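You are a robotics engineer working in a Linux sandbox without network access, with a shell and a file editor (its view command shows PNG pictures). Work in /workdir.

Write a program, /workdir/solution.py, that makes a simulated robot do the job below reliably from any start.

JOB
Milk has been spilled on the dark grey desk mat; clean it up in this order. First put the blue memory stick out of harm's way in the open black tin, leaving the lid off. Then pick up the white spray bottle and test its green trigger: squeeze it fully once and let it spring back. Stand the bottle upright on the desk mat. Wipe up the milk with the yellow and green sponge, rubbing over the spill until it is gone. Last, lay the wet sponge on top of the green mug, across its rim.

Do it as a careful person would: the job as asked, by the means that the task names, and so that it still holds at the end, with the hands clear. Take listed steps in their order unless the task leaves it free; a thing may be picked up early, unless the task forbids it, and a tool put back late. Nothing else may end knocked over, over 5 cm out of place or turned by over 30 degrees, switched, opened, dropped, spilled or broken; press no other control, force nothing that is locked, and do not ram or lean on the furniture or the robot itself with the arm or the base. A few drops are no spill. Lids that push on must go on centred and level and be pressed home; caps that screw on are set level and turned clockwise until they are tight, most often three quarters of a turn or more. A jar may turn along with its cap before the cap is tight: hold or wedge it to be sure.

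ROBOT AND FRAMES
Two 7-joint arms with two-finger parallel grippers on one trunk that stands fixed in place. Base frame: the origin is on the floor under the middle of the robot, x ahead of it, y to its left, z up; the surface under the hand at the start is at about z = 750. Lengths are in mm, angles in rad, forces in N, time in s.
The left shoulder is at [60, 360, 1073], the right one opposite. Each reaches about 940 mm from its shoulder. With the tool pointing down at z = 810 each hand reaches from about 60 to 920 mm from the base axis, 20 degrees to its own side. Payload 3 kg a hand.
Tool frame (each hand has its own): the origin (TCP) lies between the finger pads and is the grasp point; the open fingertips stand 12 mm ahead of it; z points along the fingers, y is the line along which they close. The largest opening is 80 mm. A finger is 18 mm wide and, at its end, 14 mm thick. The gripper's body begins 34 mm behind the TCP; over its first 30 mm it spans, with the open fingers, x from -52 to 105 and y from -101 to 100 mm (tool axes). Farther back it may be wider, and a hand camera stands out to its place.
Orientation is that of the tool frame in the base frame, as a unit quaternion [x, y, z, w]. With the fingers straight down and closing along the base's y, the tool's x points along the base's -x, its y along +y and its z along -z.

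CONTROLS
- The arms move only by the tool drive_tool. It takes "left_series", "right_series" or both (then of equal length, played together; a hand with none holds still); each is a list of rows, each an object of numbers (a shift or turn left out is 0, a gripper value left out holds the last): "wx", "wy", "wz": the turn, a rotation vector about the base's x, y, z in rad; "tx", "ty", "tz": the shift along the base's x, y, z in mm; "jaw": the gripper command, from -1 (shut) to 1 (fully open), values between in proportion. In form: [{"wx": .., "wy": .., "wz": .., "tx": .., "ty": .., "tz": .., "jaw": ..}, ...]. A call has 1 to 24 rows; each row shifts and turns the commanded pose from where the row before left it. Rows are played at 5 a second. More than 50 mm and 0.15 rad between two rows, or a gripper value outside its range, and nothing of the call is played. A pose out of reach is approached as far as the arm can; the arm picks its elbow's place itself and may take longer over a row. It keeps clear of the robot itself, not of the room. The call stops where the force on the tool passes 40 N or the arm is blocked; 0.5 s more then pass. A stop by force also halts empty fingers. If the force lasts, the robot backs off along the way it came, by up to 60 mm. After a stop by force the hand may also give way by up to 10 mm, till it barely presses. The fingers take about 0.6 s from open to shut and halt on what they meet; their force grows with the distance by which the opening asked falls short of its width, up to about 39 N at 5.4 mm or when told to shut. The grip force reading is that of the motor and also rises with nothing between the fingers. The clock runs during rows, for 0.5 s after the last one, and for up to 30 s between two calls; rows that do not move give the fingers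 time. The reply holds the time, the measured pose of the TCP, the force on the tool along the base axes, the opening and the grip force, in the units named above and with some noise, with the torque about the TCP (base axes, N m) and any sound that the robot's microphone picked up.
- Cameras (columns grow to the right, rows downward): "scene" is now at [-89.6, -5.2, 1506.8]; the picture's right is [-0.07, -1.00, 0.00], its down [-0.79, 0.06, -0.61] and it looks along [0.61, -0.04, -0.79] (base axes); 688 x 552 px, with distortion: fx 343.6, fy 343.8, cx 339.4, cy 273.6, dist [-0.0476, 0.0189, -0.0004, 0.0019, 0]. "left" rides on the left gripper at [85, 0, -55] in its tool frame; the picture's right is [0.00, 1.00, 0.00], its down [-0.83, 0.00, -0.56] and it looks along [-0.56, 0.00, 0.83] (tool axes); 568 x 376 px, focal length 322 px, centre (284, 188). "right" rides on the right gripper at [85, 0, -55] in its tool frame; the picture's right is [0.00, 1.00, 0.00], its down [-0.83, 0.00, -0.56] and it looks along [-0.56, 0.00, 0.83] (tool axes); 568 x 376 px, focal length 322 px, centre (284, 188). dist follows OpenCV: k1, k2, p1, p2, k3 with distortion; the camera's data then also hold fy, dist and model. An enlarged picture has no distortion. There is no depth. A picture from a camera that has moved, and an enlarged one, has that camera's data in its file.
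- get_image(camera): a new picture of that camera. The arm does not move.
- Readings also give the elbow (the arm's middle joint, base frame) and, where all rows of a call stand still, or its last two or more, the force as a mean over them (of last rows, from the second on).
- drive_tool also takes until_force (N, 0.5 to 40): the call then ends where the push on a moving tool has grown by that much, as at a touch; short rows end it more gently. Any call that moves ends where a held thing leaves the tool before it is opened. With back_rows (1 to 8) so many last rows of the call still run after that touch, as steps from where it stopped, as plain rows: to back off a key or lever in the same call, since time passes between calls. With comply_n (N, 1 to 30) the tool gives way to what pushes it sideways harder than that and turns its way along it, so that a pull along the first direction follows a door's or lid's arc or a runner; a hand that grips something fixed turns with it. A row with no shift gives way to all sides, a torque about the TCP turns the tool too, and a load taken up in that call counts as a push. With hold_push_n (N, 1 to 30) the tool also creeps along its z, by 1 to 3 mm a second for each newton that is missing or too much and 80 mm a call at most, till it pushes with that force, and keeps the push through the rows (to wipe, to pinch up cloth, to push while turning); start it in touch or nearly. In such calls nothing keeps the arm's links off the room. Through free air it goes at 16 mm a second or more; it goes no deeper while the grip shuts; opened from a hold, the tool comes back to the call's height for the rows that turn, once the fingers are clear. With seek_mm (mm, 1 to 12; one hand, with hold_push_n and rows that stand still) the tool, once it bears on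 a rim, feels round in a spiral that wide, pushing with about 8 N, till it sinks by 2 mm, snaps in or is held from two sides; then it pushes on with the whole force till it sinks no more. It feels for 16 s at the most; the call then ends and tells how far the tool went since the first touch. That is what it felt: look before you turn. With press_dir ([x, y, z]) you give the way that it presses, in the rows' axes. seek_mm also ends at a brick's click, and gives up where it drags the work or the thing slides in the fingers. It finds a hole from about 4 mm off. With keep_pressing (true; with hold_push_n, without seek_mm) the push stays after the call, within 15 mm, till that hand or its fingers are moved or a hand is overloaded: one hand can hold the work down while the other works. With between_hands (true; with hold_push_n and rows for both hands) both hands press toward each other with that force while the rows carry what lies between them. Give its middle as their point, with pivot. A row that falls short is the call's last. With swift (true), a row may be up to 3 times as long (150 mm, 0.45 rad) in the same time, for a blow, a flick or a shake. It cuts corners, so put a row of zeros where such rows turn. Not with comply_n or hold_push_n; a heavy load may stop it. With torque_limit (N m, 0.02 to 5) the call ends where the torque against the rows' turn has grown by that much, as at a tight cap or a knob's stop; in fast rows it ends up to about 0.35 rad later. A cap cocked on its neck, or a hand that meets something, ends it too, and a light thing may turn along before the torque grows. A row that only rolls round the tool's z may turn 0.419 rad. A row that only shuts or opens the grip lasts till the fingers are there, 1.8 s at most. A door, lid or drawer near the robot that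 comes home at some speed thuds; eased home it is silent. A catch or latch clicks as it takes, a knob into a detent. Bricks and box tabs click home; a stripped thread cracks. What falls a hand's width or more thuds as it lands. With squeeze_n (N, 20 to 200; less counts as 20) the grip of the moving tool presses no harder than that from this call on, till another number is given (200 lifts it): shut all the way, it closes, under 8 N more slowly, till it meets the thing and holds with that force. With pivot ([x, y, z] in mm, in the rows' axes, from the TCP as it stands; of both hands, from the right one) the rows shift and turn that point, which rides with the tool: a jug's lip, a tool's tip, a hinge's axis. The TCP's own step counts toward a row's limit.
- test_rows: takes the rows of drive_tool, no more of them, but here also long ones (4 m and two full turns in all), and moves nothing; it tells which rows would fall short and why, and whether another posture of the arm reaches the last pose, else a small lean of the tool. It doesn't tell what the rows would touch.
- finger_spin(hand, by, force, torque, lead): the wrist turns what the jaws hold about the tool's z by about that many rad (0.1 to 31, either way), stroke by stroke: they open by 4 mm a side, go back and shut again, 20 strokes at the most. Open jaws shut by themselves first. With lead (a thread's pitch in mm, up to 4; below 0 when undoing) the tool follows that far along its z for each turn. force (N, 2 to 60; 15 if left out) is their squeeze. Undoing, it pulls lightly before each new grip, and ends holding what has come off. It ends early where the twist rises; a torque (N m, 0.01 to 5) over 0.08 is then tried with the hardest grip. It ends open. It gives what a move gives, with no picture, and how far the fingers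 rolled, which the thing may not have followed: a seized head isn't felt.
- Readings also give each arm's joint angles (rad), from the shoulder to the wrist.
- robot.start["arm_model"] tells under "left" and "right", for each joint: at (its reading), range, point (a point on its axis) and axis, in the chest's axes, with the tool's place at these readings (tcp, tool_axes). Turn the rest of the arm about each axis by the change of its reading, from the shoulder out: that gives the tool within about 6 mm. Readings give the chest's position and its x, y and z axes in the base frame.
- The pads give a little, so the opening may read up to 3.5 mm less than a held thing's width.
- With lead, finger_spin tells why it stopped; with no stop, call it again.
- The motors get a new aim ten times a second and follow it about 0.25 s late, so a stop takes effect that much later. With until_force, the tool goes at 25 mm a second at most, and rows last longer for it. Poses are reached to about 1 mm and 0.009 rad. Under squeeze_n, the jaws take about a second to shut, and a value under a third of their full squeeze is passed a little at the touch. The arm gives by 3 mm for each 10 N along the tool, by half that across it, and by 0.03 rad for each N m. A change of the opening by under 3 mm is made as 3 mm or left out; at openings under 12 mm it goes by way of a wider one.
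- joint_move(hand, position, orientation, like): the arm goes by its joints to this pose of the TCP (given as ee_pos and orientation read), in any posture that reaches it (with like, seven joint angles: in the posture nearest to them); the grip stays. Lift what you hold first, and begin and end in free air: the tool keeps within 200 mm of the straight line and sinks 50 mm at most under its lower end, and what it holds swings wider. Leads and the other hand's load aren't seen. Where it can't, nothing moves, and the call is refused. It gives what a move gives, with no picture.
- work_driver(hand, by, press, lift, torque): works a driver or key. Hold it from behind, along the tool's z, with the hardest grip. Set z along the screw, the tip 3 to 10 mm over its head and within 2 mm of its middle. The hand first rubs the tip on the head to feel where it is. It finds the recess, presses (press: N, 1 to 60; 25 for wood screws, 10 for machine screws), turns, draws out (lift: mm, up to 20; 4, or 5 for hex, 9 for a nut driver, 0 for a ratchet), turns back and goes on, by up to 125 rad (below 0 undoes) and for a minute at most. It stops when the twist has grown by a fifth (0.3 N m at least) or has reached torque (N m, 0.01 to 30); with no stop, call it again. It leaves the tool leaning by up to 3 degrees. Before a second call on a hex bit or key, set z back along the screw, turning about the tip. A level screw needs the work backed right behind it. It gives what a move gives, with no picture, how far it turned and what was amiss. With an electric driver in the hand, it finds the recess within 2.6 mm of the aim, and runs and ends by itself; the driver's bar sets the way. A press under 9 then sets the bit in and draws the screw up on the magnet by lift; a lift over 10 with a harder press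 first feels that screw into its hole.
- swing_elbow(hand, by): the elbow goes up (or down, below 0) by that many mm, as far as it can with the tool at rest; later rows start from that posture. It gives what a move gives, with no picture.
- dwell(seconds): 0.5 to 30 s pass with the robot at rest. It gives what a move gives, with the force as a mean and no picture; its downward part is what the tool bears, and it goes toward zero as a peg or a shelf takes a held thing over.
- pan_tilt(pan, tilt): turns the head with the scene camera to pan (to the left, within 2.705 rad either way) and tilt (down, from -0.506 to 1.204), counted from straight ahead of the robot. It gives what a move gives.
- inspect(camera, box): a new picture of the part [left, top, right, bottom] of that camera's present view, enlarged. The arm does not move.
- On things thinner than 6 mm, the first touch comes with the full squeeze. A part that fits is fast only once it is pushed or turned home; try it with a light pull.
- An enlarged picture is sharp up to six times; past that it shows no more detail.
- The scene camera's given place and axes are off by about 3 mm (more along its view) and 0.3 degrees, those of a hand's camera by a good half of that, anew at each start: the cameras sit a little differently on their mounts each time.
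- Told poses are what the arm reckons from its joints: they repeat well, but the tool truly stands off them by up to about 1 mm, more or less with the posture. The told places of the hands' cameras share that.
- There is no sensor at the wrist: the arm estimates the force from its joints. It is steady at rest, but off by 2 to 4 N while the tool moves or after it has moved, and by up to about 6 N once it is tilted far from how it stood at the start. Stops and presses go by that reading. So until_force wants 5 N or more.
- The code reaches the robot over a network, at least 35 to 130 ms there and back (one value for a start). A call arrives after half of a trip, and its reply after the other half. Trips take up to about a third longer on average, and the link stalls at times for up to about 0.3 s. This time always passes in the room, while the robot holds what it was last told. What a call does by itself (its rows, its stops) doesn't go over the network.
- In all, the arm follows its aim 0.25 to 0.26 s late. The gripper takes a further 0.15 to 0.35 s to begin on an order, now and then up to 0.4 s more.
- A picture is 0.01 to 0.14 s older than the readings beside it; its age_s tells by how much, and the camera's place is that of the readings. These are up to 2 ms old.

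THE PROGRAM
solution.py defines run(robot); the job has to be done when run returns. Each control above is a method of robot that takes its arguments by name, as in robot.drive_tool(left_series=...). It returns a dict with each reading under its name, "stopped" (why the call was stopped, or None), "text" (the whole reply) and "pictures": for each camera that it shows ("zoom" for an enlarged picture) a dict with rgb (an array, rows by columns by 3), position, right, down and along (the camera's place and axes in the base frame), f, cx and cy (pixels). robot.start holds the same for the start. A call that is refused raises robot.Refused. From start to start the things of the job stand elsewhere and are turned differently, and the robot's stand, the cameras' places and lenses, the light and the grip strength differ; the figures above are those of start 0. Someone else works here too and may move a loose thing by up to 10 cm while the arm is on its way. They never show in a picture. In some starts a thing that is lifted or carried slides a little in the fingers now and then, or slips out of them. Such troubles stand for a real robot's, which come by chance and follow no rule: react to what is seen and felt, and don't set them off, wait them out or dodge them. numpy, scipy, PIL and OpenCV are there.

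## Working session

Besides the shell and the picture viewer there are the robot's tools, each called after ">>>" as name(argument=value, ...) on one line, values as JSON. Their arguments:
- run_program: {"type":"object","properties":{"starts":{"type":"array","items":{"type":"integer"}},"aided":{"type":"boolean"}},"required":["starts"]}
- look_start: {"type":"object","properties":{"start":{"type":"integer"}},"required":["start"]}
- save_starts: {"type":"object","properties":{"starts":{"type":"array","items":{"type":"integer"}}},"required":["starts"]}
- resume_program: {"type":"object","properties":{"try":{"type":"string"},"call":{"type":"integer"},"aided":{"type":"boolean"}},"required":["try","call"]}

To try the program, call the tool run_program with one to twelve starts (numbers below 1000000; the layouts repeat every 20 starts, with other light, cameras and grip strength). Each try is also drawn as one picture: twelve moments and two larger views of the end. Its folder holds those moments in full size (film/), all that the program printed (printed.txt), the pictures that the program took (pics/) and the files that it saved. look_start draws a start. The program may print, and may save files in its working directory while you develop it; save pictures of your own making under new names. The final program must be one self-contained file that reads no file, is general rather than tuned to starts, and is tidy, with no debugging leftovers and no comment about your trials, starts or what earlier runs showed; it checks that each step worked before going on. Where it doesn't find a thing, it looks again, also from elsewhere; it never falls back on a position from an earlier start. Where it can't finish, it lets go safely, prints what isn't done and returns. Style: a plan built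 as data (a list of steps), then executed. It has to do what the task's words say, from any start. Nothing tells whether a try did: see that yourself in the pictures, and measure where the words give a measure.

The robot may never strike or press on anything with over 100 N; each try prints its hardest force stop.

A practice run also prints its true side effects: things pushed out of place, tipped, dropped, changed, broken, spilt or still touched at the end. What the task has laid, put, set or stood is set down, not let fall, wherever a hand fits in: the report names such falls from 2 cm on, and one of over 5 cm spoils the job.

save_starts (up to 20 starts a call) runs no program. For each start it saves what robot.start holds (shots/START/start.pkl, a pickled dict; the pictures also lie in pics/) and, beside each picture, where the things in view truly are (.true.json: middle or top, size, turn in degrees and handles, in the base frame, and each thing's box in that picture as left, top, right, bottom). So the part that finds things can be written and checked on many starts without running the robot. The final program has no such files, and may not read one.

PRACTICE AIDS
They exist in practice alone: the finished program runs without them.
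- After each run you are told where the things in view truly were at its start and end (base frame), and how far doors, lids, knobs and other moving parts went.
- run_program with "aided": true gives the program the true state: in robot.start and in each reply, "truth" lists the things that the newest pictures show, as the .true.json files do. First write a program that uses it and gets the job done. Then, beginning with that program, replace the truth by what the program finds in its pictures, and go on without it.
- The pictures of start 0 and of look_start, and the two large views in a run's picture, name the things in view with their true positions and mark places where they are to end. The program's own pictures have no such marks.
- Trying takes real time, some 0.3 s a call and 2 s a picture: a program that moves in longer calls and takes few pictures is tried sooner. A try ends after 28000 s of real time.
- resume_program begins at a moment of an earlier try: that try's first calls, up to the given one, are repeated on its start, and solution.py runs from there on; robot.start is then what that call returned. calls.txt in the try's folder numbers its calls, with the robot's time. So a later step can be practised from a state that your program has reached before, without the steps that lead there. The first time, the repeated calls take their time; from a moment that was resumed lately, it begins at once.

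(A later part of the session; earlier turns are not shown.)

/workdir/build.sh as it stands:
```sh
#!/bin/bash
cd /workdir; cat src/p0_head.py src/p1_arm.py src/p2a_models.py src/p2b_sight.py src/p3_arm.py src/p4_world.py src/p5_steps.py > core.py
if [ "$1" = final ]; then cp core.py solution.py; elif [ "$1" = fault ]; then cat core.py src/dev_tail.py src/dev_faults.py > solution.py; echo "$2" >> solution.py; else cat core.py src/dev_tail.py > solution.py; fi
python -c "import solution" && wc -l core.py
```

```bash
cd /workdir && sed -n 870,1317p core.py
```

```text
    arm = job.right
    for _ in range(4):
        poses, tolls = options(job, job.need(name))
        tolls = tolls + 2 * job.setbacks * job.random.random(len(poses))
        planned, q = arm.choose(poses, arm.blocks(but=name), rise, tolls)
        arm.rise(planned.pos[2] + rise, arm.blocks())
        arm.travel(q)
        job.hand_view, head_view = job.look(arm), job.look_over_desk()
        job.check_obstacles(head_view)
        job.find(name, [job.hand_view, head_view] if name == "mug" else [job.hand_view], span=30)
        goal = min(options(job, job.need(name))[0],
                   key=lambda pose: distance(pose.pos, planned.pos) + 200 * distance(pose.rot, planned.rot))
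        above = Pose(goal.apply((0, 0, -rise)), goal.rot)
        if distance(goal.pos, planned.pos) < 25 and arm.rehearse([above, goal], arm.blocks(but=name)) > 2:
            arm.glide(*above)
            return goal
    raise Setback(f"there is no safe way down to the {name}")


def reach_down(job, name, goal, last, landmark):
    """Lower the open fingers round a thing, the last stretch by feel; returns where it is seen from there."""
    arm = job.right
    arm.glide(goal.apply((0, 0, -last)), goal.rot)
    arm.feel(*goal)
    if distance(arm.pos, goal.pos) > 4.5:
        raise Setback(f"the fingers met something on their way down to the {name}")
    views, pose = [job.look(arm)], job.known[name]
    seen = refine(views, landmark, pose, level_freedoms(3)[:2])
    if match(views, landmark, seen)[0] < 0.1 or distance(seen.pos, pose.pos) > 10:
        raise Setback(f"the {name} is not between the fingers")
    return seen


def extent(name, pose, direction):
    """How far a thing reaches, least and most, along a direction."""
    reaches = pose.apply(points_of(THINGS[name].shape)) @ direction
    return np.array([reaches.min(), reaches.max()])


def breadth(name, pose):
    return np.ptp(extent(name, pose, heading(pose.yaw + np.pi / 2)))


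def set_down(job):
    """Lower what the right hand holds until it rests on something, and let go."""
    arm = job.right
    height = extent(arm.held, arm.load, UP)[0] - job.ground(arm.held, arm.load.pos)
    arm.feel(arm.pos - (height + 3) * UP)
    arm.release({"stick": arm.width + 5, "bottle": 60, "sponge": 80}[arm.held], 90)


# ---------------------------------------------------------------- the stick

def stick_grips(job, stick):
    """Grips across the stick, at the spot where the fingers find the most bare desk beside it."""
    frame = level(np.r_[stick.pos[:2], stick.pos[2] + 5], stick.yaw)
    spots = brick(np.arange(-18.0, 16), (-1.5, 0, 1.5), (0,))
    outer = breadth("stick", stick) / 2 + 17
    footprint = brick(np.linspace(-12, 12, 13), np.outer((-1, 1), outer + np.arange(-10, 5, 2)).ravel(), (0,))
    clutter = np.clip((3.9 - job.hand_view.light) / 0.4, 0, 1)
    cost = 300 * job.hand_view.sample(clutter, frame.apply(spots[:, None] + footprint)).mean(1)
    cost += abs(spots[:, 0] + 4) / 10 + abs(spots[:, 1]) / 3
    if job.setbacks > 1:
        cost += 0.3 * job.setbacks * spots[:, 0] * np.sin(2 * job.setbacks)
    spot = np.r_[frame.apply(spots[cost.argmin()])[:2], job.ground("stick", stick.pos) + 14]
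    ways = list(product((0, np.pi), np.radians([0, -10, 10, -20, 20])))
    poses = [Pose(spot + 9 * abs(np.sin(pitch)) * UP, down(stick.yaw + flip, pitch)) for flip, pitch in ways]
    return poses, np.array([60 * abs(pitch) for _, pitch in ways])


def tin_releases(job, tin):
    """Tool poses that rest the stick on the tin's floor, or just over it where the fingers would not fit in."""
    arm, poses, tolls = job.right, [], []
    stick = arm.seat.apply(points_of(STICK))
    fingers = brick((-9, 9), np.array([-1, 1]) * (arm.width / 2 + 17.3), (-1, 12))
    turns, pitches, rolls = map(np.radians, ([0, -15, 15, -30, 30], range(-30, 31, 10), [0, -10, 10]))
    for flip, turn, pitch, roll, shift in product((0, np.pi), turns, pitches, rolls, (0, -10, 10)):
        rot = down(flip + turn, pitch, roll)
        tool = Pose((shift, 0, 0) - rot @ arm.seat.pos, rot)
        if (abs(tool.apply(stick)[:, :2]) < (40, 23)).all():
            fits = (abs(tool.apply(fingers)[:, :2]) < (43, 26.8)).all()
            rise = max((TIN_FLOOR if fits else TIN_RIM + 1) - tool.apply(fingers)[:, 2].min(),
                       TIN_FLOOR - tool.apply(stick)[:, 2].min())
            poses.append(tin.compose(Pose(tool.pos + rise * UP, rot)))
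            tolls.append(16 * abs(turn) + 40 * abs(pitch) + 50 * abs(roll) + abs(shift) / 5 + (0 if fits else 8))
    return poses, np.array(tolls)


def stick_in_tin(job, half_length=12):
    """Whether the stick's middle part, of some half length, lies within the tin's walls."""
    ends = job.need("tin").inverse().compose(job.need("stick")).apply(brick((-half_length, half_length), (0,), (0,)))
    return bool((abs(ends[:, :2]) < (46, 26)).all())


def stow_stick(job):
    """Pick up the stick, set it down in the tin and see that it lies there."""
    arm = job.right
    if not arm.held:
        if job.setbacks > 2 and stick_in_tin(job):
            return
        arm.jaws(breadth("stick", job.need("stick")) + 6.5)
        goal = hover(job, "stick", stick_grips, 100)
        width = breadth("stick", job.known["stick"])
        if abs(arm.width - width - 6.5) > 2:
            arm.jaws(width + 6.5)
        job.known["stick"] = reach_down(job, "stick", goal, 24, STICK)
        arm.take("stick", 0, width - 4, width + 3)
        arm.glide(arm.pos + 55 * UP)
    goal = hover(job, "tin", tin_releases, 75)
    arm.glide(goal.pos + 25 * UP)
    arm.feel(goal.pos + 1.5 * UP)
    if extent("stick", arm.load, UP)[0] > job.known["tin"].pos[2] + TIN_RIM + 4:
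        raise Setback("the stick met something above the tin")
    arm.release(arm.width + 5, 25)
    arm.glide(goal.apply((0, 0, -90)))
    views = [job.look(arm)]
    job.find("tin", views, span=10)
    job.need("tin")
    job.find("stick", views, span=30)
    if not stick_in_tin(job, 26):
        raise Setback("the stick is not inside the tin")


# ---------------------------------------------------------------- the bottle

def sight_load(job, arm, landmark, freedoms):
    """Where an arm's camera sees the thing in the right hand, which may have slid."""
    views, load = [job.look(arm, at_load=True)], job.right.load
    tried = [Pose(load.pos - sunk * UP, load.rot) for sunk in (0, 8, 16, 24)]
    seen = best_fit(views, landmark, tried, freedoms, job.right.pos)
    if match(views, landmark, seen)[0] < 0.1:
        raise Setback(f"the {job.right.held} is not seen in the fingers")
    return seen


def bottle_grips(job, bottle):
    """Grips on the bottle's head from above, with the nozzle in front of the hand camera."""
    pitches = np.radians([0, -12, 12])
    return [Pose(bottle.apply((0, 0, 250)), down(bottle.yaw, pitch)) for pitch in pitches], 80 * abs(pitches)


def check_bottle_grip(job):
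    """Look at the bottle in the fingers; it must not have slid far."""
    arm = job.right
    seen = sight_load(job, arm, NOZZLE + TRIGGER, slip_freedoms(arm.tool)[:1])
    slid, arm.seat = distance(seen.pos, arm.load.pos), arm.tool.inverse().compose(seen)
    if slid > 8:
        raise Setback("the bottle slid in the fingers")


def bottle_route(job, spot):
    """Tool poses that carry the bottle low round the other things to a spot, best with its nozzle to the robot."""
    def bottle_at(state):
        return level(state[:3], state[3])

    def clearance(states):
        c, s = np.cos(states[..., 3:]), np.sin(states[..., 3:])
        x, _, z, radii = np.array(THINGS["bottle"].balls).T
        return gap(states[..., None, :3] + np.stack([x * c, x * s, z + 0 * c], -1), radii, blocks)

    def toll(states):
        return np.maximum(0, start[2] - states[..., 2]) + np.maximum(0, job.corner[0] + 40 - states[..., 0]) / 5

    arm = job.right
    blocks, start = arm.blocks(), np.r_[arm.load.pos, arm.load.yaw]
    turn = wrapped(np.pi - start[3])
    for turn in (turn, turn - 2 * np.pi * np.sign(turn), wrapped(-start[3])):
        way = route(start, np.r_[spot, start[3] + turn], clearance, np.array([60, 60, 8, 0.6]), toll, job.random, 25)
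        poses = [bottle_at(state).compose(arm.seat.inverse()) for state in legs(start, way or [], (900, 900, 900, 2))]
        if poses and arm.rehearse(poses, blocks) > 5:
            return poses
    raise Setback("there is no way to carry the bottle to the mat")


def bring_bottle(job):
    """See to it that the right hand holds the bottle a little above its place on the mat."""
    arm, spot = job.right, job.corner + (106, 346, DESK + 42)
    if not arm.held:
        arm.jaws(70)
        job.known["bottle"] = reach_down(job, "bottle", hover(job, "bottle", bottle_grips, 90), 40, NOZZLE)
        arm.take("bottle", 0, 19, 29)
        arm.glide(arm.pos + (spot[2] - arm.load.pos[2]) * UP, step=10)
        check_bottle_grip(job)
    if distance(arm.load.pos, spot) > 25 or abs(np.sin(arm.load.yaw)) > 0.2:
        for pose in bottle_route(job, spot):
            arm.glide(*pose, step=20)
        check_bottle_grip(job)


def trigger_grip(bottle):
    """The left hand's pose for a pinch across the trigger and the bottle's neck."""
    side = bottle.rot[:, 1] * np.sign(bottle.rot[1, 1])
    return Pose(bottle.apply((16, 0, 207)), tool_axes(-side, -bottle.rot[:, 2]))


def squeeze_trigger(job):
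    """Hold the bottle up with the right hand and pinch the trigger home with the left one."""
    left, right = job.left, job.right
    bring_bottle(job)
    goal = trigger_grip(right.load)
    q, there = reach("left", (0.45, 0.22, 0, 2.37, 1.96, 1.34, -2.64), goal.apply((0, 0, -80)), goal.rot, 12)
    if not there:
        raise Setback("the left hand can't reach the trigger")
    left.jaws(80)
    left.travel(q)
    bottle = sight_load(job, left, NECK + NOZZLE + TRIGGER, slip_freedoms(right.tool))
    if distance(trigger_grip(bottle).pos, goal.pos) > 12:
        raise Setback("the bottle slid in the fingers")
    goal = trigger_grip(bottle)
    left.glide(goal.apply((0, 0, -35)), goal.rot)
    left.feel(*goal)
    if distance(left.pos, goal.pos) > 5:
        raise Setback("the left hand met something on its way to the trigger")
    # The hand follows the closing jaws so that the finger behind the neck stays put.
    follow = dict(zip(("tx", "ty", "tz"), -1.7 * bottle.rot[:, 0]))
    left.jaws(66)
    left.drive([grip_row(opening) | follow for opening in (62.5, 59, 55.5, 52)] + [grip_row(46), {}, {}, {}])
    if not 47.5 < left.width < 54.5 or left.grip < 12:
        raise Setback("the trigger did not go all the way")


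def open_left(job):
    """Ease the left hand off the trigger and draw it back far enough to see the bottle's head."""
    left = job.left
    if left.width < 60:
        follow = dict(zip(("tx", "ty", "tz"), 1.7 * job.right.tool.rot[:, 0] * (1, 1, 0)))
        left.drive([grip_row(opening) | follow for opening in (55.5, 59, 62.5, 66)])
    left.jaws(80)
    left.glide(left.tool.apply((0, 0, -80)))


def park_left(job):
    job.left.glide(job.corner + (90, 650, 1060), step=40)


def release_trigger(job):
    """Let go of the trigger and see that it has sprung back."""
    right = job.right
    if right.held:
        open_left(job)
        bottle = sight_load(job, job.left, NECK + NOZZLE, slip_freedoms(right.tool))
        pulled = bottle.moved(np.r_[0, 0, 0, 0.35 * bottle.rot[:, 1]], bottle.apply((35, 0, 245)))
        views = [job.look(job.left, at_load=True)]
        if match(views, TRIGGER, bottle)[0] < match(views, TRIGGER, pulled)[0]:
            raise Setback("the trigger has not sprung back")
        park_left(job)


def bottle_on_mat(job):
    return job.on_mat(job.need("bottle").apply(ring(0, 52, 28, 0.75)))


def stand_bottle(job):
    """Set the bottle down on the mat and see that it stands there."""
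    bring_bottle(job)
    set_down(job)
    job.find("bottle", [job.look(job.right)], span=20)
    if not bottle_on_mat(job):
        raise Setback("the bottle does not stand on the mat")


# ---------------------------------------------------------------- the sponge

def sponge_grips(job, sponge):
    """Grips across the top of the sponge, leaving its lower part free to wipe with."""
    spot = np.r_[sponge.pos[:2], extent("sponge", sponge, UP)[1] - 8]
    ways = list(product((0, np.pi), np.radians([0, -15, 15, 30])))
    poses = [Pose(spot, down(sponge.yaw + flip, pitch)) for flip, pitch in ways]
    return poses, np.array([100 * abs(pitch) for _, pitch in ways])


def hold_sponge(job):
    """See to it that the right hand holds the sponge."""
    arm = job.right
    if not arm.held:
        arm.jaws(80)
        reach_down(job, "sponge", hover(job, "sponge", sponge_grips, 110), 30, SPONGE)
        width = breadth("sponge", job.known["sponge"])
        arm.take("sponge", 0.65 * width - 7, 0.3 * width, width)
        arm.glide(arm.pos + 55 * UP, step=15)


def resting(arm, place, yaw):
    """The tool pose that rests the middle of the sponge's underside on a place."""
    rot = down(yaw) @ arm.lean
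    sponge = Pose(np.zeros(3), rot).compose(arm.seat)
    return Pose(place - np.r_[sponge.pos[:2], extent("sponge", sponge, UP)[0]], rot)


def rub(job, press):
    """Rub to and fro over the patch of the mat that has the most milk and room for the sponge."""
    arm, stroke = job.right, [{"tx": 15}] * 2 + [{"tx": -15}] * 4 + [{"tx": 15}] * 2
    swept = job.corner + MAT_CELLS[..., None, :] + brick((-36, 0, 36), (-22, 22), (22,))
    free = (gap(swept, 17, arm.blocks()) > 0) & (MAT_CELLS[..., :2] > (30, 36)).all(-1)
    milk = job.dirty.astype(np.float32)
    covered = cv2.boxFilter(milk, -1, (41, 33), normalize=False) + cv2.GaussianBlur(milk, (0, 0), 15)
    row, column = np.unravel_index((covered * free).argmax(), free.shape)
    if covered[row, column] < 1:
        raise Setback("the sponge can't get at the milk")
    place = job.corner + MAT_CELLS[row, column] - press * UP
    goal, q = arm.choose([resting(arm, place, yaw) for yaw in (np.pi / 2, -np.pi / 2)], arm.blocks(), 50)
    arm.travel(q)
    arm.glide(goal.pos + 15 * UP, goal.rot)
    for _ in range(5):
        arm.glide(*goal, step=10)
        arm.drive(3 * stroke)
    arm.glide(goal.pos + 55 * UP)
    job.dirty[max(row - 16, 0):row + 17, max(column - 20, 0):column + 21] = False


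def wipe_milk(job):
    """Look for milk and rub it away, a little harder each time, until none is seen."""
    hold_sponge(job)
    for press in (3.5, 5, 6.5, 8, 8):
        job.right.go(*[Pose(job.corner + (250, y, z), down(yaw)) for z in (860, 920) for y in (60, 110)
                       for yaw in (np.pi / 2, -np.pi / 2)])
        job.look_for_milk()
        if not job.dirty.any():
            return
        while job.dirty.any():
            rub(job, press)
    raise Setback("the milk is not gone")


def mug_releases(job, mug):
    """Tool poses that rest the sponge on the mug's rim."""
    yaws = np.radians(range(0, 360, 30))
    return [resting(job.right, mug.pos + (MUG_HEIGHT - 1) * UP, yaw) for yaw in yaws], np.zeros(len(yaws))


def sponge_on_mug(job):
    offset = job.need("sponge").pos - job.need("mug").pos
    return bool(np.linalg.norm(offset[:2]) < 14 and offset[2] > MUG_HEIGHT)


def lay_sponge(job):
    """Set the sponge down on the mug's rim and see that it lies there."""
    arm = job.right
    hold_sponge(job)
    goal = hover(job, "mug", mug_releases, 100)
    arm.glide(goal.pos + 30 * UP)
    arm.feel(goal.pos)
    arm.release(80, 110)
    job.find("sponge", [job.look(arm)], span=20)
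    if not sponge_on_mug(job):
        raise Setback("the sponge does not lie across the mug's rim")


# ---------------------------------------------------------------- the plan

def look_round(job):
    """Lift both hands out of the way, find the mat, and from it the things and the spill."""
    left, right = job.left, job.right
    left.glide(np.r_[left.pos[:2], max(left.pos[2], 1100)])
    left.jaws(24.5)
    for y in (200, 240, 280):
        left.glide(np.array([400.0, y, 1100]), step=45)
        job.look(left)
    right.glide(np.r_[right.pos[:2], max(right.pos[2], 1150)] + 30 * (job.corner is None and job.setbacks > 0) * UP)
    right.jaws(24.5)
    for aim in ((450, -300, DESK), (450, 100, DESK), (350, -600, DESK)):
        if job.corner is None:
            job.corner = job.find_corner([job.look_from_head(np.array(aim), 500)], np.array(aim), 280)
    if job.corner is None:
        raise Setback("the desk mat is not to be seen")
    job.survey(THINGS)
    job.look_for_milk()
    if not job.spill.any():
        raise Setback("the spill is not to be seen")


def stand_back(job):
    """Take the hand away and see that everything is still as it was left."""
    job.right.jaws(24.5)
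    job.survey(THINGS)
    for holds, what in ((stick_in_tin, "the stick in the tin"), (bottle_on_mat, "the bottle on the mat"),
                        (sponge_on_mug, "the sponge on the mug")):
        if not holds(job):
            raise Setback(f"{what} is not to be seen")


# needs: the things that have to be found anew after a setback in the step.
Step = namedtuple("Step", "what do needs tries")
BULKY = ("bottle", "mug", "sponge")
PLAN = [
    Step("find the things and the spill", look_round, (), 4),
    Step("put the memory stick in the tin", stow_stick, THINGS, 9),
    Step("pick up the bottle and squeeze its trigger", squeeze_trigger, BULKY, 8),
    Step("let the trigger spring back", release_trigger, BULKY, 2),
    Step("stand the bottle on the mat", stand_bottle, BULKY, 6),
    Step("wipe up the milk", wipe_milk, BULKY, 7),
    Step("lay the sponge across the mug", lay_sponge, BULKY, 7),
    Step("stand back and check the result", stand_back, (), 2),
]


def recover(job, names=()):
    """After a setback: free both hands, rise out of harm's way and look at the desk afresh."""
    left, right = job.left, job.right
    if job.corner is None:
        return
    if abs(left.tool.rot[2, 2]) < 0.5 and left.pos[1] < job.corner[1] + 600:
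        open_left(job)
        park_left(job)
    if right.held == "bottle":
        set_down(job)
    if not right.held and (right.grip > 3 or right.width < 20):
        right.jaws(max(right.width + 6, 24.5))
    right.glide(right.pos + 15 * UP)
    right.rise(1120, job.blocks(without=THINGS))
    if names:
        job.survey(names)


def let_go(job):
    """Leave nothing in the hands, and the hands clear of the desk."""
    with suppress(Setback):
        recover(job)
    if job.right.held not in (None, "bottle"):
        with suppress(Setback):
            job.right.go(*[Pose(job.corner + (100, y, 850), down(np.pi / 2)) for y in (260, 460)])
    if job.right.held:
        with suppress(Setback):
            set_down(job)


def attempt(job, step):
    """Try a step until it works; returns why it did not, or None."""
    for job.setbacks in range(step.tries):
        try:
            if job.setbacks:
                recover(job, step.needs)
            step.do(job)
            return None
        except Setback as setback:
            why = setback
    return why


def run(robot):
    job = Job(robot)
    for number, step in enumerate(PLAN):
        why = attempt(job, step)
        if why:
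            let_go(job)
            print(f"Stopped because {why}. Not done:", "; ".join(step.what for step in PLAN[number:]))
            return
    print("The job is done.")
```

```bash
cd /workdir && ./build.sh final && cmp core.py solution.py && md5sum solution.py && grep -n -E 'open\(|truth|pickle|print\(' solution.py; python -m pyflakes solution.py 2>&1 | head; ls runs | tail -15
```

```text
1317 core.py
718650354e49d3abdcf52258f655428c  solution.py
1315:            print(f"Stopped because {why}. Not done:", "; ".join(step.what for step in PLAN[number:]))
1317:    print("The job is done.")
python3.13: No module named pyflakes
024_start46
024_start47
024_start48
024_start49
024_start50
025_start10813
025_start11914
025_start13015
025_start3100
025_start4202
025_start5304
025_start6405
025_start7507
025_start8610
025_start9711
```

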